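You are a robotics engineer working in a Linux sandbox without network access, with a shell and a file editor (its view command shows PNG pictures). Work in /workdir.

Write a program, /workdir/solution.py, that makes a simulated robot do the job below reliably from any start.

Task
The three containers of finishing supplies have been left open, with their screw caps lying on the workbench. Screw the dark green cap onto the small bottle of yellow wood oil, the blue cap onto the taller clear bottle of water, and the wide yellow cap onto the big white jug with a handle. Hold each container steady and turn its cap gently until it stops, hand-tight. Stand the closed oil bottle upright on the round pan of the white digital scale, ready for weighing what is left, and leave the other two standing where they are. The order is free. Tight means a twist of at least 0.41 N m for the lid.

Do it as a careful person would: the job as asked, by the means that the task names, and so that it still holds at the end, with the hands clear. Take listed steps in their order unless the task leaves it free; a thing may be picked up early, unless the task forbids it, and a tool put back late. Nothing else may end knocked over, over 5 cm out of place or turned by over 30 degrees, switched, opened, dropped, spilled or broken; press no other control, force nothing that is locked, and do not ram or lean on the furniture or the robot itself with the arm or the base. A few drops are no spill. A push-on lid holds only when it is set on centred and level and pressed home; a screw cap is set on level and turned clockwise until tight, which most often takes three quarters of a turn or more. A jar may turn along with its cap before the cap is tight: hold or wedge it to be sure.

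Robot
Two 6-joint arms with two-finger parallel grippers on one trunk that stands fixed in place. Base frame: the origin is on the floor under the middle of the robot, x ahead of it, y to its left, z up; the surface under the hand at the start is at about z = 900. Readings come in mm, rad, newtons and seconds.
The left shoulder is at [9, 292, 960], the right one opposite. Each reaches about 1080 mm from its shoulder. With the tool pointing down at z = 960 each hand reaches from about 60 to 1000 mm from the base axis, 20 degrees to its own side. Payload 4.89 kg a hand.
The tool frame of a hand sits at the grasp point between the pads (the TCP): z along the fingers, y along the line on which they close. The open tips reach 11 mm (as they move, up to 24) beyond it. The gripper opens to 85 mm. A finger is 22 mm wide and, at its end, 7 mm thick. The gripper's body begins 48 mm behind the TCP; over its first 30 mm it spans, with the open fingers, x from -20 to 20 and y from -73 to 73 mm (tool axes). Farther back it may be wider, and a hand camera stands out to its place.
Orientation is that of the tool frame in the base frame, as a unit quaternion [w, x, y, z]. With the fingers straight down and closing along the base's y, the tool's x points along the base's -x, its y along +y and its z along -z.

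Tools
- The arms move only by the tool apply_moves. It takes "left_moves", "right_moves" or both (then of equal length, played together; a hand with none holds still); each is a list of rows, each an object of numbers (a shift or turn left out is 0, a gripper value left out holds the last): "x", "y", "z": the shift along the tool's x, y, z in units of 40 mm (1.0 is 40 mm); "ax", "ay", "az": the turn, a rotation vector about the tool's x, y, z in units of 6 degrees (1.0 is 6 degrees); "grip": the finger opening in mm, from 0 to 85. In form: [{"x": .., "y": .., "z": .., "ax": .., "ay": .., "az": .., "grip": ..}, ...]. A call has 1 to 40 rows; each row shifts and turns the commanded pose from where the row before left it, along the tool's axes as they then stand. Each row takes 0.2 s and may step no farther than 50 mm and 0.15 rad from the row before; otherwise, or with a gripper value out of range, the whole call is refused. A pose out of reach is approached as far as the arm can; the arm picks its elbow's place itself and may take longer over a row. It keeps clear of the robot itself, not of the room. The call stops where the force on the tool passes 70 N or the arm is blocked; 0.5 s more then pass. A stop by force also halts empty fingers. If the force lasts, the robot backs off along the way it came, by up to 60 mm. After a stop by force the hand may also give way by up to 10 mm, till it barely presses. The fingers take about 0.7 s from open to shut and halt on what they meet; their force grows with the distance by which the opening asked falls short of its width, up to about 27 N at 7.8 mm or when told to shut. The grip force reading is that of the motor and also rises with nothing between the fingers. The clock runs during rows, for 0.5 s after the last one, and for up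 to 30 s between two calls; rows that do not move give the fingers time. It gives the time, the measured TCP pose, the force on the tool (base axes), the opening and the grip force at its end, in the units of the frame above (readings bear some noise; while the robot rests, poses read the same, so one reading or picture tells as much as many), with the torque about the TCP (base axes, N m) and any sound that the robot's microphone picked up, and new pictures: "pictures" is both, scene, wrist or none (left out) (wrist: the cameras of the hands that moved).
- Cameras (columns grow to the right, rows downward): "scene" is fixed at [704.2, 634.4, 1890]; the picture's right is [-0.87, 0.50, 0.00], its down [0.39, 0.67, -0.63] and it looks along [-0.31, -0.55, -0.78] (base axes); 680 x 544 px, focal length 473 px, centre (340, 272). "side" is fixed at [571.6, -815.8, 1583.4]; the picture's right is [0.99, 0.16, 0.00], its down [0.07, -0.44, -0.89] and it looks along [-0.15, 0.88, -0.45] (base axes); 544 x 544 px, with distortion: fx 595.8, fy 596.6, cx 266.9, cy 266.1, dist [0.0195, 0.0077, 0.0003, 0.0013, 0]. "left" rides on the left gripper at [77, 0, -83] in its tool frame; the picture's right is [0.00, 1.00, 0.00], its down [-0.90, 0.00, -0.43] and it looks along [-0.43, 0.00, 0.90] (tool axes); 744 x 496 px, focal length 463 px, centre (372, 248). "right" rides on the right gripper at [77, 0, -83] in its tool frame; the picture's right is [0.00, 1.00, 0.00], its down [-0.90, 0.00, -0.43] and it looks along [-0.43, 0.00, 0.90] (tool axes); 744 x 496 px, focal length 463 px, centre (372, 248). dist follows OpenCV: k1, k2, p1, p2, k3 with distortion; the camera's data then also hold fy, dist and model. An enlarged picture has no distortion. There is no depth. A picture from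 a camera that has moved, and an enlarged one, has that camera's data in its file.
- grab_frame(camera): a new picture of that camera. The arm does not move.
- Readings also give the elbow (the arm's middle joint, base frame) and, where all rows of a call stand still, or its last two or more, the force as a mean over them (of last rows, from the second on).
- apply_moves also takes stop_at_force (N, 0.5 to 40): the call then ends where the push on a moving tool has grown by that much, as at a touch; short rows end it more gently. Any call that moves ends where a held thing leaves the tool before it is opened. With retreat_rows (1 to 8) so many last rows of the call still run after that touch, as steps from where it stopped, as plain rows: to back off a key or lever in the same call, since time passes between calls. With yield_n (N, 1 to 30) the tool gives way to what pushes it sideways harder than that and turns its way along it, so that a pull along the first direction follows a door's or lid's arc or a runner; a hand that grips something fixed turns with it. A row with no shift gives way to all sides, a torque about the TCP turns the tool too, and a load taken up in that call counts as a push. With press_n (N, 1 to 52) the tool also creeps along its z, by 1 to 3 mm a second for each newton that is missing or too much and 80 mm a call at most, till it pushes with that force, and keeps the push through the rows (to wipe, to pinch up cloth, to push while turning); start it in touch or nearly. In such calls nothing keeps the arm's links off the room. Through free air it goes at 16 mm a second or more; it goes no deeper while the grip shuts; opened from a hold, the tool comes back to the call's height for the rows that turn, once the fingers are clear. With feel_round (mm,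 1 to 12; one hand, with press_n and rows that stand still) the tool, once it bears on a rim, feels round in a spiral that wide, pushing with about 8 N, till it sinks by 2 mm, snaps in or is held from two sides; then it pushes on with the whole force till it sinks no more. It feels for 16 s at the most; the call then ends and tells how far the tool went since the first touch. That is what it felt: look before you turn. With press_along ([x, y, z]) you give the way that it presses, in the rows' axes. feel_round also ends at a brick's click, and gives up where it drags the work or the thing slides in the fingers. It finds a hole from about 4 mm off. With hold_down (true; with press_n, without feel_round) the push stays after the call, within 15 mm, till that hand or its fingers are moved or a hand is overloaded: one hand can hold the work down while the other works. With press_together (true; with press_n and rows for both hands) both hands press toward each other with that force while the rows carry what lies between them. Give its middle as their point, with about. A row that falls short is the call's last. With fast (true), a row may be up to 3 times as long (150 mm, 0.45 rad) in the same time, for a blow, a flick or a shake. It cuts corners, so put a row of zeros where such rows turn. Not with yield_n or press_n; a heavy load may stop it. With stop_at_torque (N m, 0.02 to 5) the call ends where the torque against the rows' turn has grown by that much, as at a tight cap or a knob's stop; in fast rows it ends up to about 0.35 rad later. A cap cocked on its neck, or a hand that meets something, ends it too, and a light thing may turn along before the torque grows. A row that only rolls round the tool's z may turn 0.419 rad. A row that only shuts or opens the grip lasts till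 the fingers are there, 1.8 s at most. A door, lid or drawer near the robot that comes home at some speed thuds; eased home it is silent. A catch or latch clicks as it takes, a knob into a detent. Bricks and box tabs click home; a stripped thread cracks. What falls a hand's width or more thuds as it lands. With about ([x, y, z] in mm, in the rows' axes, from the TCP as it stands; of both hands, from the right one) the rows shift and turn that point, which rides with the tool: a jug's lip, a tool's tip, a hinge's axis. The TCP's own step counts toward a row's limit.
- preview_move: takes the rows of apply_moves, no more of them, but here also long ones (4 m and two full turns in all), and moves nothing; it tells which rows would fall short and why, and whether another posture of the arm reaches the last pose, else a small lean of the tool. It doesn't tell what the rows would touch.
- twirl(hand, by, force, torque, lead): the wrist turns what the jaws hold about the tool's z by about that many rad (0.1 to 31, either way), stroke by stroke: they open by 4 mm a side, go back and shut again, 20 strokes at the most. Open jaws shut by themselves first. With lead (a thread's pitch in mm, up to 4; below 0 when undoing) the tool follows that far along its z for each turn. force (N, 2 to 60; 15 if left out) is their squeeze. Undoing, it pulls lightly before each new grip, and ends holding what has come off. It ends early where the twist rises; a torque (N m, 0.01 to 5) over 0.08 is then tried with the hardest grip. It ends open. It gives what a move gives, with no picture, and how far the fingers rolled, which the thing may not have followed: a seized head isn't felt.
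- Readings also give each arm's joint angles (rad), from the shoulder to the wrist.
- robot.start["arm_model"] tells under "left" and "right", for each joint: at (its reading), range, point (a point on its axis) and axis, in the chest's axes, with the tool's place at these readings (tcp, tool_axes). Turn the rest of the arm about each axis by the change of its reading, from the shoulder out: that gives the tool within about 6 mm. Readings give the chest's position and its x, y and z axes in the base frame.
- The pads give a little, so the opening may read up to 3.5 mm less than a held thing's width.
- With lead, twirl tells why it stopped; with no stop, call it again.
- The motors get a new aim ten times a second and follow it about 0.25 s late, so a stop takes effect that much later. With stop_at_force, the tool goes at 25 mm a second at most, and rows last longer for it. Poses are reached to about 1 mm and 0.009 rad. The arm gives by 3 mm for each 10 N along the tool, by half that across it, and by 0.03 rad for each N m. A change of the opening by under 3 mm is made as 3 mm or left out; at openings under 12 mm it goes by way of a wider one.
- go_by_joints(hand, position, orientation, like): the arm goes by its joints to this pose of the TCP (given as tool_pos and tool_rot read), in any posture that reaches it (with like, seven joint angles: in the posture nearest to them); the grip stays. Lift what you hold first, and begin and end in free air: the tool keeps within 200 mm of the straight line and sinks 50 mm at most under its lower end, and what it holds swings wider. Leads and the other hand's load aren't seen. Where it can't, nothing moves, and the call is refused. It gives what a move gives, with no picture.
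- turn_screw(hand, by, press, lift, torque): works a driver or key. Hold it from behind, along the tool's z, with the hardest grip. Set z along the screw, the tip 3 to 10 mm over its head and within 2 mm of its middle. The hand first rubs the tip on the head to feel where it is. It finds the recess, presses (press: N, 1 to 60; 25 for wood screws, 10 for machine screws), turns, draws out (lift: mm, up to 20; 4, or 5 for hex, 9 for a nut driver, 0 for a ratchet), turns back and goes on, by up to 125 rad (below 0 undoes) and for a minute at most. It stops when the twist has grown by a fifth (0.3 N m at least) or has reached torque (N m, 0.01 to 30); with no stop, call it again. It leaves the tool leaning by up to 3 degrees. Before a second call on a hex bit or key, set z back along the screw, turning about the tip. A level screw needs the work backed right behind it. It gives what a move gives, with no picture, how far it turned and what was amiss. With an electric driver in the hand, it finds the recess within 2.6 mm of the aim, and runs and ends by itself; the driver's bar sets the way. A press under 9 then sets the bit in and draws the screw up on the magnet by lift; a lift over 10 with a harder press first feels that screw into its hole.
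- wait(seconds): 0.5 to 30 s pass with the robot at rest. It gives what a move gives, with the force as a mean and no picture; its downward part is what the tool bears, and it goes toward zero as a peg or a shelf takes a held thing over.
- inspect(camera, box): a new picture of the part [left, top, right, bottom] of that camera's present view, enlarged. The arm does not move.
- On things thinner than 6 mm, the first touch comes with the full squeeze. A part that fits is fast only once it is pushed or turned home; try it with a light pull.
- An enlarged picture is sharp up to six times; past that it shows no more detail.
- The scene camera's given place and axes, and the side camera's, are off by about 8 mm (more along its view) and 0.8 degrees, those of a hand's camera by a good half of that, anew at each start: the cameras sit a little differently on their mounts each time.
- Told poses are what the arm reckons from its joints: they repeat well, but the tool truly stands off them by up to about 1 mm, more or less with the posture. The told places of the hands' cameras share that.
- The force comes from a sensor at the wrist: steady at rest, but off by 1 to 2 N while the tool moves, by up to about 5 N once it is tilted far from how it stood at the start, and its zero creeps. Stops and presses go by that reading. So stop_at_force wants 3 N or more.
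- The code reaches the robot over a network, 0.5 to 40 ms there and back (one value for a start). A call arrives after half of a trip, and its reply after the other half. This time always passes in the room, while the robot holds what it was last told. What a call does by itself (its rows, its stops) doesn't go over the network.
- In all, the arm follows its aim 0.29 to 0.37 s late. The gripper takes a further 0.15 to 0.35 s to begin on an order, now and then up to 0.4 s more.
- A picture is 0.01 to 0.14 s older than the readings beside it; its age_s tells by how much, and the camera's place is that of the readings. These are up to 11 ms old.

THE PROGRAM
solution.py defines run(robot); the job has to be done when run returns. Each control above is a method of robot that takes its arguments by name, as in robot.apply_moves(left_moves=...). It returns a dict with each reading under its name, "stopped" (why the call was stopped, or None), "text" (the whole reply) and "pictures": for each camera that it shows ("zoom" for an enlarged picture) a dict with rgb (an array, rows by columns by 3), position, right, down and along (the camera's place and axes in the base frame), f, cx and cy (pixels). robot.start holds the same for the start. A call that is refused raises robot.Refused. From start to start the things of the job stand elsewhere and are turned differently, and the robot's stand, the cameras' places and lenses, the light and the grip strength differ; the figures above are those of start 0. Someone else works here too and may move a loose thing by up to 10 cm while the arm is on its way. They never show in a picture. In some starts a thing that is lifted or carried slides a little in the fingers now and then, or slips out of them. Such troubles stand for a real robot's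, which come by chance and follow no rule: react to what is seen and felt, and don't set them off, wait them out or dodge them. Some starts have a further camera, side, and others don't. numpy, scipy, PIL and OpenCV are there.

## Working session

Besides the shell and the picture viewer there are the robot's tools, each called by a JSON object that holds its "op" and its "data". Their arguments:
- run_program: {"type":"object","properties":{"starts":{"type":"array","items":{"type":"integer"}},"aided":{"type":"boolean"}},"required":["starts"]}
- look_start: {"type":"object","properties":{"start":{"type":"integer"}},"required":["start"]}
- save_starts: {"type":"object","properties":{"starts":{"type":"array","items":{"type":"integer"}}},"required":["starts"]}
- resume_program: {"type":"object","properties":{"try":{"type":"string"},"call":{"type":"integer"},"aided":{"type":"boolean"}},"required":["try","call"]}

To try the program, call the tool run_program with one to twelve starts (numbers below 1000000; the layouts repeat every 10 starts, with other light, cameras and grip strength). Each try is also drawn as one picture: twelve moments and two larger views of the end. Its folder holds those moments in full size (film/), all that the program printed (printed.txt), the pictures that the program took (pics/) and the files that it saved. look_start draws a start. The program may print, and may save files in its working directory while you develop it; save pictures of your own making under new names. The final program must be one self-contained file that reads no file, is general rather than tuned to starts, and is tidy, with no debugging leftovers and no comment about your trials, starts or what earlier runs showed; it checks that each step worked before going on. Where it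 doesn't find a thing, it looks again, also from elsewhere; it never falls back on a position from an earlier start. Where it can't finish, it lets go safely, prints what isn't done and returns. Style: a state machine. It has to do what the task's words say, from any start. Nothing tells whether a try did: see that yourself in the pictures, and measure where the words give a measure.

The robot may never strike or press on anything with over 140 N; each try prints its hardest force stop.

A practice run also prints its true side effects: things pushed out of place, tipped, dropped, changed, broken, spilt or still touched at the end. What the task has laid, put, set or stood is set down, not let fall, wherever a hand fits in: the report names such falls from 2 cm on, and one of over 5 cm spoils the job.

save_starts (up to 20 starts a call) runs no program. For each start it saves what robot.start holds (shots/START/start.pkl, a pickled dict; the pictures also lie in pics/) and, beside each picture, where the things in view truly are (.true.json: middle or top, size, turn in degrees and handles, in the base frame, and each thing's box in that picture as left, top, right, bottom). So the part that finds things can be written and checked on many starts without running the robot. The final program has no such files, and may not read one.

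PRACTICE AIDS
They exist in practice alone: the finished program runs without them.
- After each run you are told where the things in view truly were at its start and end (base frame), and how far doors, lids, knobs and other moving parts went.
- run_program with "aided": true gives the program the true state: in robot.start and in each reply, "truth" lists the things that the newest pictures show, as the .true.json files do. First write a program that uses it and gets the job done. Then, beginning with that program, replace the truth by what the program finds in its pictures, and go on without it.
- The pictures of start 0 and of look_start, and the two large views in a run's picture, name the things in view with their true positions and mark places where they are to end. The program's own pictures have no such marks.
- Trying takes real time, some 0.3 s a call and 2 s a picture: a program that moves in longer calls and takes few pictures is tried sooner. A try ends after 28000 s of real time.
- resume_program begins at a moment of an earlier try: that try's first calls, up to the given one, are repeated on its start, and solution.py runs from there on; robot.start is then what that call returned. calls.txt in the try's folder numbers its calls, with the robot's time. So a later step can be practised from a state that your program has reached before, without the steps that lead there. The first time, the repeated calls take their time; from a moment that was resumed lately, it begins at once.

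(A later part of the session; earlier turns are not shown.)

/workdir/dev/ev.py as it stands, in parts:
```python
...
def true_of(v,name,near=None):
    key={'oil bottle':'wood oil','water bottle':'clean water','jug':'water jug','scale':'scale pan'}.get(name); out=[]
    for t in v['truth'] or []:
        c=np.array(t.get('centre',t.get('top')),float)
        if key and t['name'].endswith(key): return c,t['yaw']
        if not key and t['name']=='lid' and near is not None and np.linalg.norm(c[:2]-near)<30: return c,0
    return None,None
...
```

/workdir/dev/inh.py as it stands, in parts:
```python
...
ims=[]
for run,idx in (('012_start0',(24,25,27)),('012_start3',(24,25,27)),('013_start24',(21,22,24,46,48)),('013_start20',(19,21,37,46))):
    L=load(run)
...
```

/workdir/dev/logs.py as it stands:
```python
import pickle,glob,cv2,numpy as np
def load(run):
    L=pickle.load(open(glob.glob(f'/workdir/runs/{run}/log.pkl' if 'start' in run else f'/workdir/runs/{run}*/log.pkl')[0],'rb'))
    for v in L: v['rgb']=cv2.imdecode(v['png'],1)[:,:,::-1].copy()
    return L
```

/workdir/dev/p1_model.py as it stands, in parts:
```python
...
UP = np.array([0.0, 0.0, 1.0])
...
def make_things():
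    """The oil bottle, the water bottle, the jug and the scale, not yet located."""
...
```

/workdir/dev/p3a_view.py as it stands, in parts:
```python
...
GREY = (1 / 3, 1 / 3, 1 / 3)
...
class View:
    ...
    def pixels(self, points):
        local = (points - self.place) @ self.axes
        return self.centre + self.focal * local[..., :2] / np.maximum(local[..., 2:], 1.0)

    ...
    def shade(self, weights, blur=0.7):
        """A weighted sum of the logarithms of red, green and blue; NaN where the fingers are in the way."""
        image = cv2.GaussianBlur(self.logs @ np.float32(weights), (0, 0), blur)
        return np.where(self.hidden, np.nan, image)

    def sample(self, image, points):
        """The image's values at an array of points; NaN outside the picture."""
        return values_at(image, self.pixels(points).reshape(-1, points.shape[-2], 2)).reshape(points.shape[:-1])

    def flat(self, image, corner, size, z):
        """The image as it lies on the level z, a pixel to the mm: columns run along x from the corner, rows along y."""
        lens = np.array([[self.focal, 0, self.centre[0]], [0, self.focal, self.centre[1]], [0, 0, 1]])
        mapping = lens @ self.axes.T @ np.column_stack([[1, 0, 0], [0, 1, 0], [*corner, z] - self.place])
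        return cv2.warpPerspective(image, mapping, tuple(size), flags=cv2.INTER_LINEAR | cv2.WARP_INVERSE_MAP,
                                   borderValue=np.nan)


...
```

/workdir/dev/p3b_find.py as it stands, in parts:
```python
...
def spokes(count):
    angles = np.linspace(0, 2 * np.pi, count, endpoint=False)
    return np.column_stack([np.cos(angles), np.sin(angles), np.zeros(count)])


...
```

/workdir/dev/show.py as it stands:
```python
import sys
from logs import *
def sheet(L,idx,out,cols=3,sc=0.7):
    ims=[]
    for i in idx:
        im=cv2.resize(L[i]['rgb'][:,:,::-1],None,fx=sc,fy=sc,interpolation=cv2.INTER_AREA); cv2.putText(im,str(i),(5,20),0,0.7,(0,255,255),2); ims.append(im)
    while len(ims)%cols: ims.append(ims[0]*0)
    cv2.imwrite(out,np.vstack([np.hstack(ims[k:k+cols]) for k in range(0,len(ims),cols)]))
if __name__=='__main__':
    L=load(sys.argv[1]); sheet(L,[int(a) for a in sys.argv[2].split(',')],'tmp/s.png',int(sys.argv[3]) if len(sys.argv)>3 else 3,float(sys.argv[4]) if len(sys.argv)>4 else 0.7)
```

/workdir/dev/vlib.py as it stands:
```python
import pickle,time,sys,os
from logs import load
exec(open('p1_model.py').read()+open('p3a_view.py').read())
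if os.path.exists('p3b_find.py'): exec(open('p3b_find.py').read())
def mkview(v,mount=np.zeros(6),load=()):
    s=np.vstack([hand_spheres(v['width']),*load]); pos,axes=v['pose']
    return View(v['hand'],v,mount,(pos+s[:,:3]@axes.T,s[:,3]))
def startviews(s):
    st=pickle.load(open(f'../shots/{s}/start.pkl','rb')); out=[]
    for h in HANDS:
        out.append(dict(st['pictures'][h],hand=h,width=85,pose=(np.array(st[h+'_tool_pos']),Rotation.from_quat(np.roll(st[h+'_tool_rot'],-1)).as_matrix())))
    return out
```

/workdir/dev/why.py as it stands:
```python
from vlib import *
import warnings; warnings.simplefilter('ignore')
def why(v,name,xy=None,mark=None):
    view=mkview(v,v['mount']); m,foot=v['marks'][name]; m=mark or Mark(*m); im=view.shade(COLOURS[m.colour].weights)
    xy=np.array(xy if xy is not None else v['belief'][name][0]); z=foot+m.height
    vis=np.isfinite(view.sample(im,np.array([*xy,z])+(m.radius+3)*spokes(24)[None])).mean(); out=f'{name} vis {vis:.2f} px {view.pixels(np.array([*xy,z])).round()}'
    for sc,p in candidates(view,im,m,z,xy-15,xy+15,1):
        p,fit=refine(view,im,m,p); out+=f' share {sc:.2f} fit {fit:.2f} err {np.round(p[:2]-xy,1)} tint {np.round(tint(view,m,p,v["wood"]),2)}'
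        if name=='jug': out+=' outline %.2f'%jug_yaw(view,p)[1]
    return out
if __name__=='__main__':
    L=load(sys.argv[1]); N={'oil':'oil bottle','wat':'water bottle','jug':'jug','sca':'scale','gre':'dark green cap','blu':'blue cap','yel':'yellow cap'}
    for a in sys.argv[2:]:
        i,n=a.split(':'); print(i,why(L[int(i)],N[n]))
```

View /workdir/runs/014_start30/film.png

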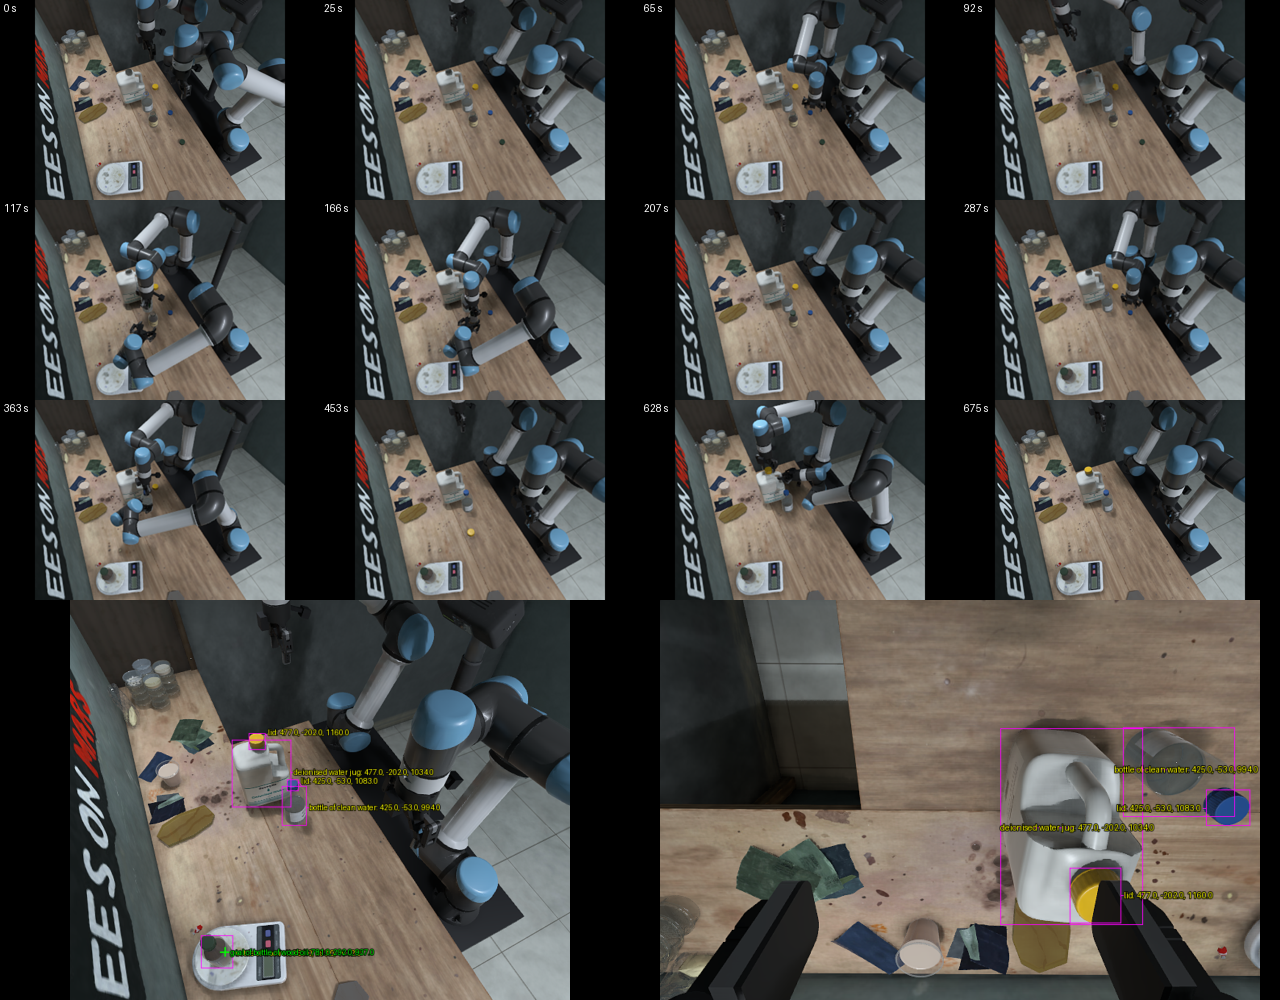

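```bash
cd /workdir/dev; python - <<'E'
from logs import *
L=load('014_start30')
for i,v in enumerate(L): print(i,v['hand'],round(v['clock']),v['where'][1:4],np.round(v['pose'][0]),{k:(None if x is None else np.round(x[0])) for k,x in v.get('found',{}).items()})
E
tail -n 90 ../runs/014_start30/trace.txt | cut -c1-220
```

```text
0 left 9 ['view_from', 'survey', 'run'] [ 330.  330. 1350.] {}
1 left 14 ['view_from', 'survey', 'run'] [ 330.  330. 1350.] {}
2 left 17 ['view_from', 'survey', 'run'] [ 330.  330. 1351.] {}
3 right 21 ['view_from', 'survey', 'run'] [ 330. -331. 1349.] {}
4 right 25 ['view_from', 'survey', 'run'] [ 330. -330. 1350.] {}
5 right 28 ['view_from', 'survey', 'run'] [ 330. -330. 1350.] {}
6 right 33 ['view_from', 'look_over', 'survey'] [ 330. -131. 1351.] {'scale': None, 'oil bottle': array([438.,  79.]), 'water bottle': array([426., -51.]), 'jug': array([ 478., -200.]), 'dark green cap': None, 'blue cap': array([299.,  49.]), 'yellow cap': array([ 300., -200.])}
7 left 37 ['view_from', 'look_over', 'survey'] [ 330.  330. 1350.] {'scale': array([782., 291.]), 'dark green cap': array([331., 270.])}
8 left 43 ['view_from', 'survey', 'run'] [ 299.  200. 1000.] {}
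9 left 46 ['view_from', 'survey', 'run'] [ 299.  200. 1000.] {}
10 left 49 ['view_from', 'survey', 'run'] [ 298.  199. 1000.] {}
11 right 60 ['view_from', 'survey', 'run'] [ 299.   80. 1000.] {}
12 right 63 ['view_from', 'survey', 'run'] [298.  80. 999.] {}
13 right 66 ['view_from', 'survey', 'run'] [ 299.   80. 1000.] {}
14 left 78 ['view_from', 'look_over', 'choose'] [ 330.  130. 1350.] {'scale': array([782., 291.]), 'oil bottle': array([441.,  77.]), 'water bottle': array([427., -53.]), 'jug': None, 'dark green cap': array([331., 269.]), 'blue cap': array([301.,  50.]), 'yellow cap': array([ 301., -200.])}
15 right 84 ['view_from', 'look_over', 'choose'] [ 420. -231. 1350.] {'jug': array([ 477., -200.])}
16 right 99 ['fetch_cap', 'run', 'run'] [ 331.  268. 1000.] {'dark green cap': array([329., 269.])}
17 right 101 ['look_at', 'fetch_cap', 'run'] [329. 269. 954.] {'dark green cap': array([329., 268.])}
18 right 113 ['look_at', 'ready_hold', 'steady_container'] [ 459.   60. 1126.] {'oil bottle': array([438.,  78.])}
19 right 118 ['look_at', 'ready_hold', 'steady_container'] [ 459.   60. 1126.] {'oil bottle': array([439.,  78.])}
20 right 125 ['look_at', 'set_cap', 'run'] [ 459.   60. 1126.] {'oil bottle': array([438.,  78.])}
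21 right 138 ['look_at', 'tighten', 'run'] [ 438.   78. 1092.] {'oil bottle': array([439.,  77.])}
22 right 197 ['look_at', 'let_go', 'run'] [ 438.   77. 1131.] {'oil bottle': array([437.,  77.])}
23 right 212 ['view_from', 'look_over', 'choose'] [ 331. -130. 1350.] {'scale': None, 'oil bottle': array([437.,  78.]), 'water bottle': array([426., -52.]), 'jug': array([ 477., -200.]), 'blue cap': array([299.,  49.]), 'yellow cap': array([ 300., -200.])}
24 left 219 ['view_from', 'look_over', 'choose'] [ 590.  330. 1350.] {'scale': array([783., 291.])}
25 left 232 ['look_at', 'ready_hold', 'take_bottle'] [ 506.   78. 1038.] {'oil bottle': array([442.,  78.])}
26 left 249 ['carry_bottle', 'run', 'run'] [ 601.  171. 1021.] {'scale': None}
27 right 267 ['view_from', 'look_over', 'choose'] [ 331. -230. 1350.] {'scale': None, 'oil bottle': None, 'water bottle': array([426., -51.]), 'jug': array([ 477., -200.]), 'blue cap': array([299.,  49.]), 'yellow cap': array([ 300., -200.])}
28 left 273 ['view_from', 'look_over', 'choose'] [ 650.  331. 1350.] {'scale': array([784., 292.]), 'oil bottle': array([784., 293.])}
29 right 287 ['fetch_cap', 'run', 'run'] [ 299.   49. 1000.] {'blue cap': array([299.,  49.])}
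30 right 290 ['look_at', 'fetch_cap', 'run'] [299.  49. 953.] {'blue cap': array([299.,  49.])}
31 right 299 ['look_at', 'ready_hold', 'steady_container'] [ 443.  -34. 1166.] {'water bottle': array([426., -52.])}
32 right 306 ['look_at', 'ready_hold', 'steady_container'] [ 443.  -34. 1166.] {'water bottle': array([426., -53.])}
33 right 313 ['look_at', 'set_cap', 'run'] [ 443.  -34. 1166.] {'water bottle': array([426., -52.])}
34 right 329 ['look_at', 'tighten', 'run'] [ 426.  -53. 1132.] {'water bottle': array([425., -52.])}
35 right 388 ['look_at', 'let_go', 'run'] [ 425.  -53. 1172.] {'water bottle': array([423., -53.])}
36 right 404 ['view_from', 'look_over', 'choose'] [ 329. -231. 1350.] {'scale': array([782., 293.]), 'oil bottle': None, 'water bottle': array([424., -53.]), 'jug': array([ 477., -200.]), 'yellow cap': array([ 300., -200.])}
37 left 410 ['view_from', 'look_over', 'choose'] [ 650.  330. 1350.] {'oil bottle': array([784., 293.])}
38 right 421 ['fetch_cap', 'run', 'run'] [ 300. -200. 1000.] {'yellow cap': array([ 300., -200.])}
39 right 424 ['look_at', 'fetch_cap', 'run'] [ 300. -200.  960.] {'yellow cap': array([ 300., -200.])}
40 right 434 ['look_at', 'ready_hold', 'steady_container'] [ 501. -194. 1250.] {'jug': None}
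41 right 459 ['view_from', 'look_over', 'choose'] [ 420. -131. 1350.] {'scale': array([780., 293.]), 'oil bottle': None, 'water bottle': array([423., -54.]), 'jug': array([ 476., -200.]), 'yellow cap': array([479., 131.])}
42 left 466 ['view_from', 'look_over', 'choose'] [ 650.  330. 1350.] {'oil bottle': array([784., 293.])}
43 right 479 ['fetch_cap', 'run', 'run'] [ 480.  130. 1001.] {'yellow cap': array([479., 130.])}
44 right 481 ['look_at', 'fetch_cap', 'run'] [479. 129. 959.] {'yellow cap': array([479., 130.])}
45 right 491 ['look_at', 'ready_hold', 'steady_container'] [ 501. -194. 1250.] {'jug': None}
46 right 524 ['view_from', 'look_over', 'choose'] [ 419. -230. 1349.] {'scale': None, 'oil bottle': None, 'water bottle': array([424., -54.]), 'jug': array([ 477., -200.]), 'yellow cap': None}
47 left 531 ['view_from', 'look_over', 'choose'] [ 591.  130. 1350.] {'scale': array([784., 290.]), 'oil bottle': array([785., 292.]), 'yellow cap': array([302., 280.])}
48 right 545 ['fetch_cap', 'run', 'run'] [ 303.  280. 1001.] {'yellow cap': array([299., 281.])}
49 right 548 ['look_at', 'fetch_cap', 'run'] [299. 281. 959.] {'yellow cap': array([299., 280.])}
50 right 562 ['look_at', 'ready_hold', 'steady_container'] [ 460. -218. 1250.] {'jug': array([ 477., -201.])}
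51 right 570 ['look_at', 'ready_hold', 'steady_container'] [ 460. -218. 1250.] {'jug': array([ 477., -200.])}
52 right 577 ['look_at', 'set_cap', 'run'] [ 460. -218. 1250.] {'jug': array([ 477., -200.])}
53 right 596 ['look_at', 'tighten', 'run'] [ 476. -200. 1205.] {'jug': array([ 475., -202.])}
54 right 649 ['look_at', 'let_go', 'run'] [ 475. -201. 1245.] {'jug': array([ 475., -203.])}
55 right 664 ['view_from', 'look_over', 'choose'] [ 421. -230. 1350.] {'scale': None, 'oil bottle': None, 'water bottle': array([424., -54.]), 'jug': array([ 476., -202.])}
56 left 671 ['view_from', 'look_over', 'choose'] [ 651.  330. 1350.] {'scale': array([784., 292.]), 'oil bottle': array([784., 293.])}
520.6 r grip<rest<put_cap_down n1 p[330.2, -331.3, 1350.1] q6 -0.173 F[0.2, -0.3, 0.4] T-0.01 w85.1/0.0  
521.6 l move<travel<look_over<choose n1 p[330.9, 329.5, 1350.6] q6 -0.169 F[-0.3, 0.0, -0.7] T-0.01 w85.1/0.1  
523.2 r travel<view_from<look_over<choose n5 p[419.9, -228.9, 1350.5] q6 0.157 F[-0.3, -0.8, 0.0] T0.0 w85.1/0.2  
524.1 r move<travel<view_from<look_over<choose n1 p[419.4, -230.3, 1349.3] q6 0.14 F[0.1, -0.5, 0.0] T0.0 w85.1/0.1  
526.1 r travel<look_over<choose n5 p[330.3, -328.8, 1350.3] q6 -0.162 F[-0.1, -0.5, 0.2] T-0.01 w85.1/0.0  
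526.9 r move<travel<look_over<choose n1 p[329.4, -330.5, 1350.5] q6 -0.159 F[0.3, -0.3, 0.2] T-0.01 w85.1/0.1  
529.8 l travel<view_from<look_over<choose n11 p[589.4, 129.7, 1348.6] q6 1.319 F[-0.1, 0.2, -0.2] T0.0 w85.1/0.0  
530.6 l move<travel<view_from<look_over<choose n1 p[590.6, 130.5, 1349.7] q6 1.325 F[0.1, 0.1, 0.0] T0.0 w85.1/0.0  
531.6 r move<travel<rest<look_over<choose n1 p[330.3, -329.8, 1349.5] q6 -0.166 F[-0.3, -0.6, 0.4] T-0.02 w85.1/0.0  
534.5 l travel<rest<look_over<choose n11 p[329.0, 329.6, 1348.2] q6 -0.171 F[0.1, 0.2, 0.1] T0.0 w85.1/0.1  
535.4 l move<travel<rest<look_over<choose n1 p[330.2, 329.8, 1350.9] q6 -0.164 F[0.1, -0.1, -0.3] T0.0 w85.1/0.1  
537.4 r grip<fetch_cap n1 p[330.2, -329.9, 1349.6] q6 -0.175 F[-0.2, -0.4, 0.3] T-0.01 w66.4/0.2  
542.6 r travel<fetch_cap n22 p[306.1, 128.9, 1050.8] q6 2.663 F[0.0, -0.6, 0.2] T-0.01 w66.4/0.1  
544.3 r travel<fetch_cap n5 p[302.5, 280.0, 1000.1] q6 2.89 F[-0.3, -0.7, 0.3] T0.01 w66.4/0.0  
545.2 r move<travel<fetch_cap n1 p[302.8, 279.6, 1000.6] q6 2.885 F[0.1, -0.2, 0.3] T-0.02 w66.4/0.0  
547.5 r move<fetch_cap n3 p[299.1, 281.1, 959.3] q6 2.897 F[-0.1, -0.6, 0.5] T0.0 w66.4/0.0  
549.6 r move<fetch_cap n7 p[299.8, 280.0, 926.6] q6 2.889 F[0.1, -0.2, 0.2] T0.0 w66.4/0.1  
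550.4 r move<fetch_cap n1 p[299.1, 280.1, 924.8] q6 2.897 F[-0.1, -0.5, 0.3] T0.01 w66.4/0.0  
552.5 r grip<fetch_cap n1 p[299.0, 280.1, 924.8] q6 2.897 F[-0.1, -0.3, 0.2] T0.01 w47.6/36.3  
554.4 r move<fetch_cap n6 p[299.2, 280.5, 1000.6] q6 2.897 F[0.2, -0.1, 0.1] T-0.02 w47.6/35.8  
557.0 r travel<watch<ready_hold<steady_container n9 p[120.4, 63.6, 1035.6] q6 2.948 F[-0.1, -1.0, -0.1] T-0.06 w47.6/35.4  
560.2 r travel<watch<ready_hold<steady_container n13 p[458.3, -134.6, 1228.4] q6 2.471 F[-0.3, -0.3, -0.3] T-0.01 w47.6/36.1  
561.5 r travel<watch<ready_hold<steady_container n3 p[458.9, -217.6, 1249.9] q6 2.525 F[-0.5, 0.2, 0.2] T-0.01 w47.6/35.8  
562.3 r move<travel<watch<ready_hold<steady_container n1 p[459.5, -218.5, 1250.0] q6 2.522 F[-0.3, 0.1, 0.0] T-0.02 w47.6/35.8  
563.8 l grip<ready_hold<steady_container n1 p[330.1, 329.8, 1350.8] q6 -0.162 F[0.2, 0.3, 0.2] T0.02 w45.9/0.0  
568.6 l travel<ready_hold<steady_container n20 p[357.9, -154.4, 1173.8] q6 0.101 F[-0.5, 1.6, 1.5] T-0.14 w45.9/0.0  
569.6 l travel<ready_hold<steady_container n2 p[359.1, -155.2, 1103.9] q6 0.099 F[-0.7, 0.9, 1.8] T-0.05 w45.9/0.0  
570.5 l move<travel<ready_hold<steady_container n1 p[359.7, -154.2, 1102.4] q6 0.096 F[-0.5, 0.9, 1.5] T-0.06 w45.9/0.1  
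571.4 l move<take_hold<steady_container n1 p[358.1, -154.8, 1103.5] q6 0.105 F[-0.6, 0.8, 1.4] T-0.06 w45.9/0.1  
572.2 l move<take_hold<steady_container n1 p[359.1, -155.3, 1103.3] q6 0.099 F[-0.5, 1.1, 1.7] T-0.1 w45.9/0.1  
575.3 l move<take_hold<steady_container n12 p[402.4, -192.0, 1082.3] q6 0.089 F[-0.8, 1.6, 1.3] T-0.12 w45.9/0.1  
576.7 l grip<take_hold<steady_container n1 p[402.5, -191.4, 1082.5] q6 0.087 F[0.0, 4.0, 2.5] T-0.03 w24.1/36.0  
582.4 r travel<set_cap n25 p[476.3, -199.6, 1238.7] q6 -0.524 F[-0.2, -0.5, 0.1] T0.0 w47.6/35.2  
583.3 r move<travel<set_cap n1 p[476.9, -200.8, 1237.8] q6 -0.524 F[-0.3, -0.6, 0.1] T0.0 w47.6/36.4  
584.1 r move<travel<set_cap n1 p[476.1, -199.9, 1219.4] q6 -0.525 F[0.0, -0.3, 0.0] T-0.01 w47.6/35.7  
585.5 r move<set_cap n3 p[477.0, -199.7, 1201.9] q6 -0.525 F[0.2, -0.4, 0.3] T0.01 w47.6/35.9  
587.3 r lower<set_cap n15 p[476.7, -200.3, 1193.0] q6 -0.527 F[0.4, -0.5, 1.2] T0.01 w47.6/35.0 stopped in row 7 (right hand): the force on the tool changed by as much as was asked; the commanded pose now lies on the  {'
592.7 r set_cap n5 p[478.1, -198.7, 1177.5] q6 -0.52 F[0.4, -0.6, 1.0] T0.0 w47.6/35.2 stopped in row 5 (right hand): it sank and bears again, or is held from two sides; the commanded pose is now the measure  {'the right
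594.0 r grip<set_cap n1 p[478.0, -198.7, 1177.5] q6 -0.52 F[-0.2, -0.4, 0.4] T0.0 w62.4/0.1  
595.2 r move<set_cap n3 p[478.4, -198.7, 1205.5] q6 -0.52 F[-0.5, -0.4, -0.1] T-0.02 w62.4/0.0  
596.1 r move<travel<tighten n1 p[476.4, -200.1, 1205.2] q6 -0.524 F[-0.1, -0.5, 0.2] T-0.01 w62.4/0.0  
597.8 r move<tighten n4 p[475.9, -201.7, 1178.9] q6 -0.527 F[-0.4, 0.0, 0.6] T0.0 w62.4/0.0  
598.7 r move<tighten n1 p[474.3, -202.3, 1178.2] q6 -0.524 F[0.0, -0.3, 0.4] T-0.02 w62.4/0.1  
600.6 r grip<tighten n1 p[474.2, -202.2, 1178.3] q6 -0.525 F[0.2, -0.7, 0.6] T-0.01 w47.6/35.4  
606.0 r tighten n18 p[476.2, -198.5, 1177.1] q6 1.567 F[7.2, 11.1, 6.7] T0.07 w47.6/35.8  
608.8 r grip<tighten n1 p[476.8, -196.2, 1176.8] q6 1.576 F[-0.1, -0.9, 0.0] T-0.01 w62.4/0.1  
609.6 r tighten n1 p[474.3, -201.9, 1176.7] q6 1.58 F[0.1, -0.5, 0.2] T-0.01 w62.4/0.0  
613.6 r move<tighten n17 p[474.3, -201.9, 1178.5] q6 -0.531 F[-0.1, -0.3, 0.0] T-0.01 w62.4/0.2  
614.5 r move<tighten n1 p[475.3, -202.2, 1177.8] q6 -0.522 F[-0.3, -0.1, 0.0] T-0.01 w62.4/0.1  
616.4 r grip<tighten n1 p[475.3, -202.0, 1177.9] q6 -0.522 F[-0.4, -0.1, 0.1] T-0.01 w47.3/35.7  
621.0 r tighten n18 p[476.9, -198.6, 1176.4] q6 1.562 F[6.6, 9.7, 6.2] T0.07 w47.3/36.3  
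623.2 r grip<tighten n1 p[477.2, -197.4, 1176.3] q6 1.566 F[-0.5, -0.6, 0.2] T0.0 w61.9/0.0  
624.1 r tighten n1 p[474.9, -201.9, 1176.3] q6 1.569 F[0.0, -0.4, 0.3] T0.0 w61.9/0.1  
628.1 r move<tighten n17 p[475.3, -202.0, 1176.0] q6 -0.524 F[-0.2, -0.4, 0.0] T-0.01 w61.9/0.1  
630.2 r grip<tighten n1 p[475.4, -202.1, 1176.2] q6 -0.524 F[-0.5, -0.4, 0.0] T0.01 w47.6/35.7  
631.4 r tighten n18 p[475.1, -201.7, 1176.1] q6 -0.323 F[-0.2, 0.8, 0.1] T-0.31 w47.6/35.5 stopped in row 4 (right hand): the torque grew by the amount asked; the commanded pose is now the measured one  {'stopped in row 
632.2 r tighten n1 p[475.0, -201.6, 1176.1] q6 -0.304 F[-0.3, -0.4, 2.8] T0.32 w47.6/34.8  
633.1 r tighten n1 p[475.0, -201.5, 1176.1] q6 -0.264 F[-0.1, -0.7, 2.8] T0.4 w47.6/36.1  
633.9 r tighten n1 p[475.0, -201.4, 1176.0] q6 -0.223 F[0.0, -0.9, 2.8] T0.46 w47.6/35.5  
634.8 r tighten n1 p[474.9, -201.4, 1175.8] q6 -0.185 F[-0.1, -0.6, 3.0] T0.54 w47.6/35.8  
635.6 r tighten n1 p[474.9, -201.2, 1175.7] q6 -0.138 F[-0.1, 0.3, 3.1] T0.62 w47.6/36.1  
636.5 r tighten n1 p[474.9, -201.1, 1175.7] q6 -0.103 F[-3.0, 0.8, 3.3] T0.69 w47.6/35.5  
637.3 r tighten n1 p[474.9, -201.1, 1175.7] q6 -0.079 F[-2.8, 0.7, 3.3] T0.72 w47.6/35.2  
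638.2 r tighten n1 p[475.0, -201.2, 1175.7] q6 -0.051 F[-1.6, 3.2, 3.9] T0.76 w47.6/35.6  
639.0 r tighten n1 p[475.0, -201.2, 1175.7] q6 -0.028 F[-0.1, -0.1, 3.3] T0.75 w47.6/36.3  
639.8 r tighten n1 p[475.0, -201.3, 1175.7] q6 0.0 F[2.1, 2.0, 3.1] T0.73 w47.6/35.4  
640.7 r tighten n1 p[475.0, -201.2, 1175.6] q6 0.03 F[-0.2, -0.3, 2.8] T0.77 w47.6/35.6  
641.5 r tighten n1 p[475.0, -201.3, 1175.6] q6 0.049 F[1.0, 1.8, 3.4] T0.73 w47.6/35.9  
642.4 r tighten n1 p[475.0, -201.6, 1175.6] q6 0.07 F[0.1, -1.7, 3.3] T1.13 w47.6/35.6  
643.6 r grip<let_go_of_cap<let_go n1 p[475.0, -201.5, 1174.8] q6 0.101 F[-0.2, -0.3, 0.4] T0.01 w62.4/0.0  
645.3 r move<let_go_of_cap<let_go n5 p[475.4, -201.1, 1244.9] q6 0.101 F[0.2, -0.2, -0.6] T-0.02 w62.4/0.0  
646.5 l grip<let_go_of_container<let_go n1 p[403.2, -191.7, 1082.3] q6 0.084 F[-0.5, 1.7, 0.9] T-0.15 w46.8/0.3  
648.6 l move<let_go_of_container<let_go n7 p[359.4, -155.2, 1103.1] q6 0.096 F[-0.1, 1.3, 0.9] T-0.15 w46.8/0.0  
650.7 r travel<rest<let_go n7 p[330.4, -330.3, 1350.4] q6 -0.169 F[0.0, -0.2, -0.2] T-0.01 w62.4/0.1  
651.5 r move<travel<rest<let_go n1 p[329.8, -329.6, 1350.4] q6 -0.166 F[0.1, -0.1, 0.1] T-0.01 w62.4/0.1  
653.0 r grip<rest<let_go n1 p[329.7, -329.6, 1350.4] q6 -0.157 F[0.1, -0.3, 0.1] T-0.01 w85.1/0.1  
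654.1 l travel<rest<let_go n2 p[359.6, -154.4, 1171.7] q6 0.096 F[-0.9, 0.9, 0.8] T-0.05 w46.8/0.1  
658.7 l travel<rest<let_go n20 p[330.1, 329.4, 1348.8] q6 -0.175 F[0.5, 0.4, -0.3] T0.0 w46.8/0.0  
659.6 l move<travel<rest<let_go n1 p[330.8, 330.4, 1349.7] q6 -0.169 F[-0.1, 0.5, -0.3] T-0.01 w46.8/0.0  
661.0 l grip<rest<let_go n1 p[330.8, 330.4, 1349.7] q6 -0.169 F[0.5, 0.4, -0.6] T0.0 w85.1/0.0  
662.0 l move<travel<look_over<choose n1 p[329.4, 330.1, 1349.9] q6 -0.162 F[-0.2, 0.1, -0.2] T0.01 w85.1/0.1  
663.7 r travel<view_from<look_over<choose n5 p[419.4, -229.7, 1350.0] q6 0.147 F[0.2, -0.6, 0.4] T-0.01 w85.1/0.1  
664.5 r move<travel<view_from<look_over<choose n1 p[420.7, -230.2, 1349.9] q6 0.145 F[0.0, -0.3, 0.0] T0.0 w85.1/0.1  
666.4 r travel<look_over<choose n5 p[329.4, -329.4, 1350.8] q6 -0.162 F[0.2, -0.3, 0.0] T-0.02 w85.1/0.0  
667.2 r move<travel<look_over<choose n1 p[330.2, -330.8, 1349.7] q6 -0.175 F[-0.1, -0.6, -0.2] T0.0 w85.1/0.1  
669.9 l travel<view_from<look_over<choose n10 p[649.3, 329.2, 1351.4] q6 -0.079 F[-0.1, 0.7, -0.3] T0.01 w85.1/0.0  
670.8 l move<travel<view_from<look_over<choose n1 p[650.6, 330.0, 1349.6] q6 -0.07 F[-0.3, 0.3, 0.0] T0.0 w85.1/0.0  
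671.7 r move<travel<rest<look_over<choose n1 p[330.7, -329.9, 1350.0] q6 -0.171 F[-0.2, -0.6, 0.1] T-0.01 w85.1/0.0  
674.4 l travel<rest<look_over<choose n10 p[330.0, 331.1, 1350.3] q6 -0.175 F[0.2, 0.8, -0.7] T0.0 w85.1/0.0  
675.3 l move<travel<rest<look_over<choose n1 p[329.8, 330.0, 1350.1] q6 -0.176 F[0.4, 0.6, -0.4] T0.01 w85.1/0.0  
```

```bash
cd /workdir/dev; python why.py 014_start30 40:jug 45:jug 50:jug 52:jug 53:jug 54:jug 21:oil 22:oil 34:wat 35:wat; python show.py 014_start30 40,50,53,54,21,34 3 0.8; cat ev.py
```

```text
40 jug vis 1.00 px [370. 183.] share 0.61 fit 0.27 err [-3.4 -2.9] tint [ 0.04  0.36 -0.46] outline 0.83
45 jug vis 1.00 px [368. 179.] share 0.63 fit 0.49 err [ 0.7 -0.3] tint [ 0.03  0.36 -0.51] outline 0.84
50 jug vis 1.00 px [365. 175.] share 0.51 fit 0.61 err [ 0.3 -0. ] tint [ 0.05  0.36 -0.4 ] outline 0.52
52 jug vis 1.00 px [364. 174.] share 0.80 fit 0.77 err [-0.2 -0.2] tint [ 0.03  0.35 -0.29] outline 0.66
53 jug vis 1.00 px [367. 333.] share 1.00 fit 0.91 err [-1.7 -1.6] tint [ 1.13 -1.27 -0.23] outline 0.68
54 jug vis 1.00 px [370. 261.] share 1.00 fit 0.87 err [ 0.5 -0.9] tint [ 1.04 -1.18 -0.05] outline 0.93
21 oil bottle vis 1.00 px [367. 321.] share 0.96 fit 0.82 err [ 0.6 -0.6] tint [ 0.57  0.42 -1.22]
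22 oil bottle vis 1.00 px [366. 259.] share 1.00 fit 0.95 err [-1.8  0.4] tint [ 0.43  0.41 -1.77]
34 water bottle vis 1.00 px [367. 319.] share 1.00 fit 0.91 err [-0.5 -0. ] tint [ 0.05  1.41 -0.54]
35 water bottle vis 1.00 px [368. 257.] share 1.00 fit 0.98 err [-1.8 -0.9] tint [ 0.1   1.38 -1.02]
import sys,numpy as np
from logs import load
def true_of(v,name,near=None):
    key={'oil bottle':'wood oil','water bottle':'clean water','jug':'water jug','scale':'scale pan'}.get(name); out=[]
    for t in v['truth'] or []:
        c=np.array(t.get('centre',t.get('top')),float)
        if key and t['name'].endswith(key): return c,t['yaw']
        if not key and t['name']=='lid' and near is not None and np.linalg.norm(c[:2]-near)<30: return c,0
    return None,None
if __name__=='__main__':
    L=load(sys.argv[1]); a,b=(int(x) for x in sys.argv[2:4]) if len(sys.argv)>3 else (0,999)
    for i,v in enumerate(L):
        if not a<=i<b: continue
        out=[]
        for n,r in v.get('found',{}).items():
            s=n.split()[-2][:3]+'C' if 'cap' in n else n[:3]
            if r is None: out.append('-'+s); continue
            c,y=true_of(v,n,r[0]); e='?'+str(r[0].round().astype(int).tolist()) if c is None else '(%.1f,%.1f)'%tuple(r[0]-c[:2])
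            out.append(s+e+('y%.0f'%((np.degrees(r[1])-y+180)%360-180) if n=='jug' and c is not None else ''))
        w=[x for x in v['where'] if x not in('view','view_from','look_at','run','<listcomp>')]
        print(i,v['hand'][0],v['pose'][0].round().astype(int).tolist(),w[0] if w else '',' '.join(out))
```

View /workdir/dev/tmp/s.png

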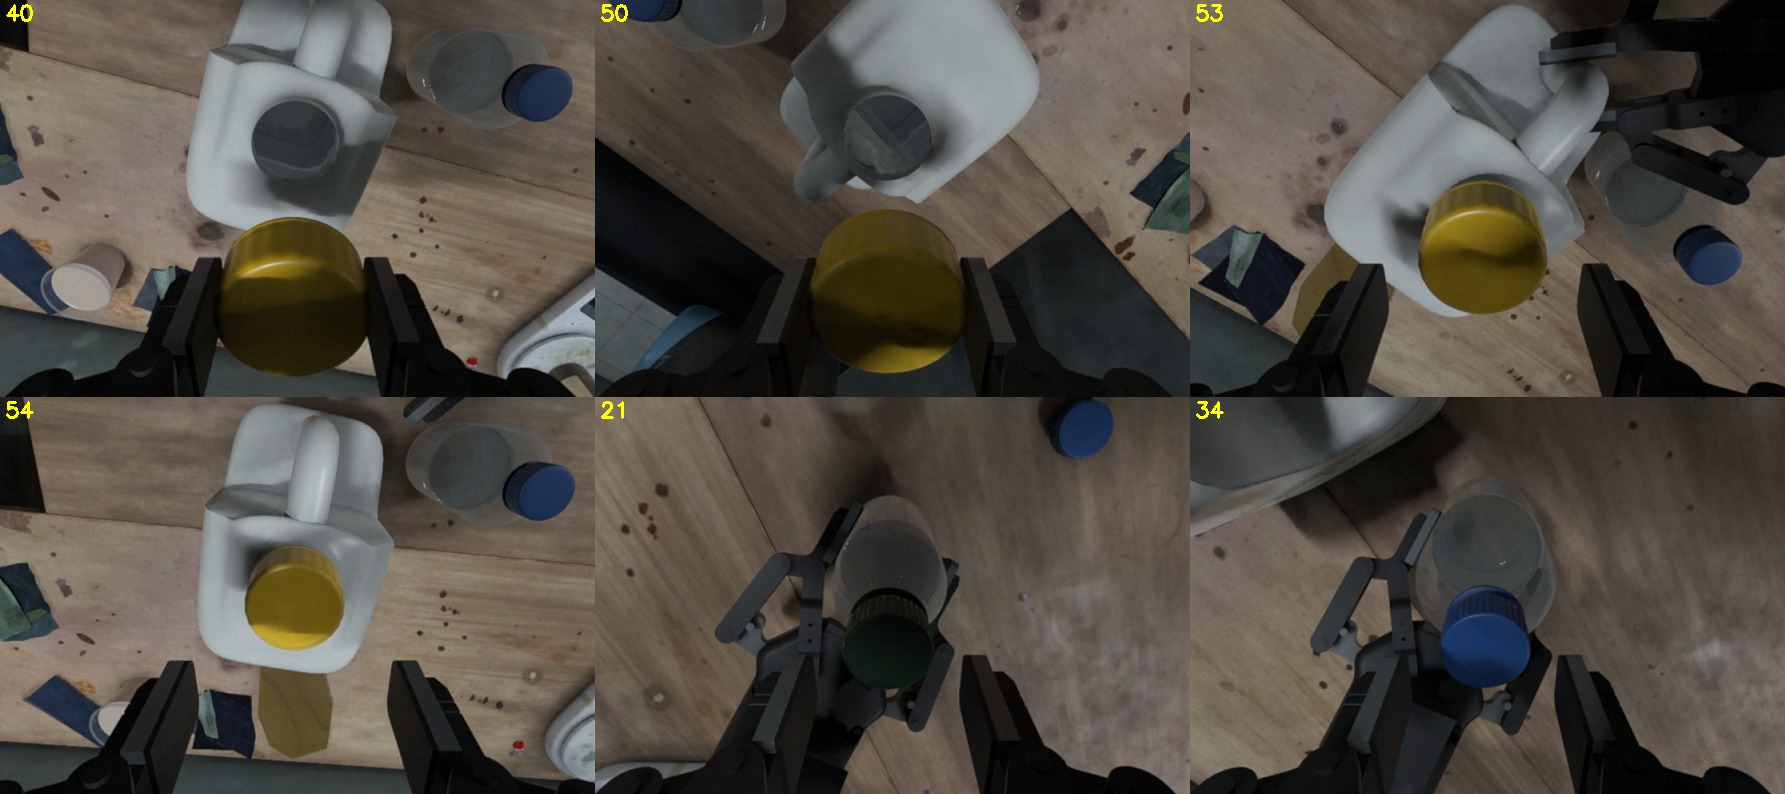

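```bash
cd /workdir/dev; cat > jn.py <<'E'
from vlib import *
from ev import true_of
import glob,warnings; warnings.simplefilter('ignore')
def jugviews(runs):
    out=[]
    for run in runs:
        L=load(run); last=None
        for i,v in enumerate(L):
            if 'mount' not in v or v['closed'][2]: continue
            c,y=true_of(v,'jug')
            if c is not None: last=(c,y)
            if last is None or 'jug' not in v.get('found',{}): continue
            view=mkview(v,v['mount']); p=np.array([*last[0][:2],1155.]); px=view.pixels(p)
            if 30<px[0]<714 and 30<px[1]<466: out.append((run,i,v,view,p,last[1]))
    return out
if __name__=='__main__':
    V=[x for x in jugviews(['013_start20','013_start23','013_start24','014_start30','014_start34']) if x[2]['pose'][0][2]<1330]
    ims=[]
    for run,i,v,view,p,y in V:
        g=view.flat(view.shade(GREY,0.3),p[:2]-35,(70,70),1155)
        lens=np.array([[view.focal,0,view.centre[0]],[0,view.focal,view.centre[1]],[0,0,1]])
        M=lens@view.axes.T@np.column_stack([[.25,0,0],[0,.25,0],[*p[:2]-35,1155]-view.place])
        im=cv2.warpPerspective(v['rgb'][:,:,::-1].copy(),M,(280,280),flags=cv2.INTER_CUBIC|cv2.WARP_INVERSE_MAP)
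        im=np.clip(im.astype(float)*200/np.percentile(im,95),0,255).astype(np.uint8)
        for s in spokes(12): cv2.circle(im,tuple(np.round(140+84*s[:2]).astype(int).tolist()),1,(0,0,255),-1)
        cv2.putText(im,f'{run[-2:]}:{i}',(3,14),0,0.5,(0,255,255),1); ims.append(im)
    print(len(ims))
    while len(ims)%6: ims.append(ims[0]*0)
    cv2.imwrite('tmp/s.png',np.vstack([np.hstack(ims[k:k+6]) for k in range(0,len(ims),6)]))
E
python jn.py
```

```text
12
```

View /workdir/dev/tmp/s.png

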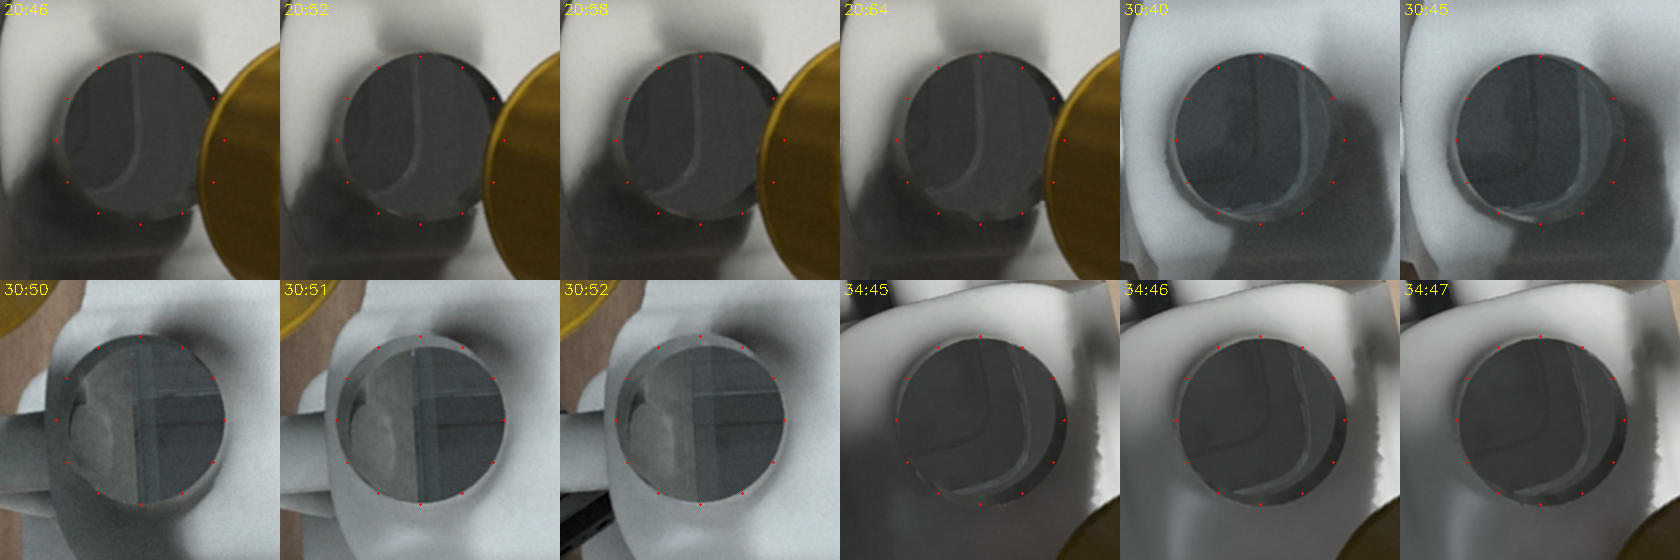

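```bash
cd /workdir/dev; cat > jn2.py <<'E'
from jn import *
def fit_neck(view, mark, centre, wall=12, d=0.5, sat=0.06, rad=21, full=False):
    image, rim = view.shade(GREY, 0.5), spokes(72)
    far = rim[rim[:, :2] @ (centre - view.place)[:2] > 0]
    edges, outward = np.vstack([rad * rim, rad * far - wall * UP]), np.vstack([rim, far])
    grid = np.array(list(itertools.product(range(-10, 11), range(-10, 11), [0])))
    d = max(d, 1.2*np.linalg.norm(centre-view.place)/view.focal)
    for step in (0.6, 0.1):
        trials = centre + step * grid
        a, b, a2, b2 = (view.sample(image, trials[:, None] + edges + side * outward) for side in (-d, d, -3*d, 3*d))
        sharp = np.nan_to_num(np.abs(a - b) - np.abs(a2 - b2)/3)
        scores = np.tanh(np.maximum(sharp,0) / sat).mean(axis=1)
        if step>0.5:
            best=trials[scores.argmax()]; second=scores[np.linalg.norm(trials-best,axis=1)>2].max(); med=np.median(scores)
        centre = trials[scores.argmax()]
    return centre, scores.max(), second, med
if __name__=='__main__':
    V=jugviews(['013_start20','013_start23','013_start24','014_start30','014_start34'])
    m=make_things()[2].top
    rng=np.random.default_rng(0)
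    for run,i,v,view,p,y in V:
        c,s,s2,med=fit_neck(view,m,p+[*rng.uniform(-3,3,2),0])
        off=[fit_neck(view,m,p+r*sp)[1] for r in (12,25,50) for sp in spokes(5)]
        print(run[-2:],i,int(v['pose'][0][2]),np.round(c-p,1)[:2],'%.2f second %.2f med %.2f | off max %.2f'%(s,s2,med,max(off)), 'old', None if v['found']['jug'] is None else np.round(v['found']['jug'][0]-p[:2],1))
E
python jn2.py
```

```text
20 6 1350 [ 2.4 -1.8] 0.79 second 0.50 med 0.24 | off max 0.45 old [ 1.4 -1.1]
20 15 1349 [ 2.  -1.5] 0.76 second 0.46 med 0.25 | off max 0.49 old [ 1.3 -1. ]
20 23 1350 [ 2.3 -1.5] 0.83 second 0.48 med 0.24 | off max 0.48 old [ 1.2 -0.9]
20 32 1349 [ 2.2 -1.2] 0.80 second 0.55 med 0.24 | off max 0.44 old [ 1.2 -0.8]
20 41 1350 [ 2.5 -1.2] 0.78 second 0.55 med 0.25 | off max 0.47 old [ 1.5 -0.7]
20 46 1249 [ 2.2 -0.8] 0.60 second 0.34 med 0.23 | off max 0.37 old None
20 47 1349 [ 2.  -1.3] 0.77 second 0.50 med 0.25 | off max 0.50 old [ 1.2 -1. ]
20 52 1249 [ 1.5 -0.5] 0.59 second 0.37 med 0.24 | off max 0.39 old None
20 53 1350 [ 2.4 -1. ] 0.74 second 0.48 med 0.26 | off max 0.49 old [ 1.5 -0.8]
20 58 1249 [ 2.  -0.8] 0.59 second 0.37 med 0.24 | off max 0.38 old None
20 59 1350 [ 2.3 -1.3] 0.80 second 0.49 med 0.26 | off max 0.50 old [ 1.3 -0.9]
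20 64 1249 [ 2.2 -0.7] 0.59 second 0.37 med 0.24 | off max 0.36 old None
23 6 1349 [-0.2 -1.3] 0.55 second 0.41 med 0.28 | off max 0.49 old None
23 9 1349 [-1.3 -1.5] 0.81 second 0.54 med 0.24 | off max 0.58 old [-1.1 -1.4]
23 17 1349 [-0.3 -1.2] 0.83 second 0.54 med 0.22 | off max 0.55 old [-1.1 -1. ]
23 26 1349 [-0.6 -1.7] 0.85 second 0.54 med 0.23 | off max 0.54 old [-1.2 -1.2]
23 29 1349 [-0.9 -1.7] 0.83 second 0.53 med 0.23 | off max 0.53 old [-1.6 -1.2]
23 32 1350 [-0.8 -1.6] 0.84 second 0.55 med 0.24 | off max 0.55 old [-1.4 -1.1]
23 35 1350 [-0.5 -1.4] 0.86 second 0.55 med 0.22 | off max 0.57 old [-1.1 -0.8]
24 7 1350 [0.8 0.7] 0.91 second 0.61 med 0.29 | off max 0.64 old [-0.1  0.6]
24 18 1349 [-0.7  0.2] 0.84 second 0.53 med 0.33 | off max 0.63 old [-1.3  0.8]
24 27 1350 [-0.3  0.9] 0.84 second 0.53 med 0.33 | off max 0.63 old [-0.9  0.9]
24 31 1349 [-0.8  1.2] 0.85 second 0.59 med 0.34 | off max 0.64 old [-1.2  1.1]
24 41 1350 [-0.7  0.2] 0.86 second 0.60 med 0.35 | off max 0.63 old [-1.2  0.8]
24 50 1349 [-0.4  1.3] 0.81 second 0.57 med 0.27 | off max 0.65 old [-1.3  1. ]
24 55 1350 [-0.3  1. ] 0.80 second 0.50 med 0.25 | off max 0.65 old [-1.1  0.9]
24 59 1350 [-0.5  0.4] 0.89 second 0.51 med 0.30 | off max 0.61 old [-1.2  0.9]
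30 6 1350 [ 1.9 -0.3] 0.69 second 0.56 med 0.24 | off max 0.48 old [0.7 0.1]
30 15 1349 [ 0.7 -0.1] 0.77 second 0.45 med 0.27 | off max 0.49 old [-0.2 -0.3]
30 23 1349 [ 1.2 -0.6] 0.73 second 0.54 med 0.22 | off max 0.47 old [0.1 0. ]
30 27 1350 [ 1.1 -0.3] 0.78 second 0.48 med 0.24 | off max 0.45 old [0.3 0.2]
30 36 1350 [0.9 0.2] 0.77 second 0.41 med 0.25 | off max 0.44 old [0.3 0. ]
30 40 1249 [ 0.1 -0.9] 0.71 second 0.44 med 0.25 | off max 0.46 old None
30 41 1350 [ 0.1 -0.8] 0.75 second 0.47 med 0.27 | off max 0.49 old [-0.8 -0.3]
30 45 1250 [ 0.4 -0.9] 0.66 second 0.47 med 0.27 | off max 0.49 old None
30 46 1349 [ 0.5 -0.4] 0.82 second 0.47 med 0.26 | off max 0.49 old [-0.2 -0.5]
30 50 1250 [ 0.4 -0.4] 0.64 second 0.40 med 0.26 | off max 0.41 old [ 0.1 -0.5]
30 51 1250 [-0.1 -0.7] 0.85 second 0.42 med 0.24 | off max 0.42 old [-0.1 -0. ]
30 52 1250 [-0.4 -0.9] 0.83 second 0.38 med 0.24 | off max 0.44 old [-0.3 -0.2]
34 7 1350 [1.1 0.5] 0.88 second 0.54 med 0.26 | off max 0.65 old [0.1 0.5]
34 18 1349 [0.5 0.8] 0.82 second 0.52 med 0.33 | off max 0.57 old [0.1 0.5]
34 27 1349 [0.8 0.8] 0.82 second 0.60 med 0.33 | off max 0.60 old [0.2 0.5]
34 33 1349 [0.7 0.1] 0.81 second 0.59 med 0.31 | off max 0.60 old [0.1 0.2]
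34 41 1350 [1.2 0.6] 0.76 second 0.44 med 0.25 | off max 0.65 old [0.1 0.4]
34 45 1250 [1.  0.8] 0.65 second 0.46 med 0.21 | off max 0.30 old [0.6 0.3]
34 46 1250 [1.1 0.7] 0.78 second 0.43 med 0.19 | off max 0.32 old [0.6 0.5]
34 47 1250 [1.1 0.7] 0.76 second 0.40 med 0.20 | off max 0.31 old [0.6 0.4]
```

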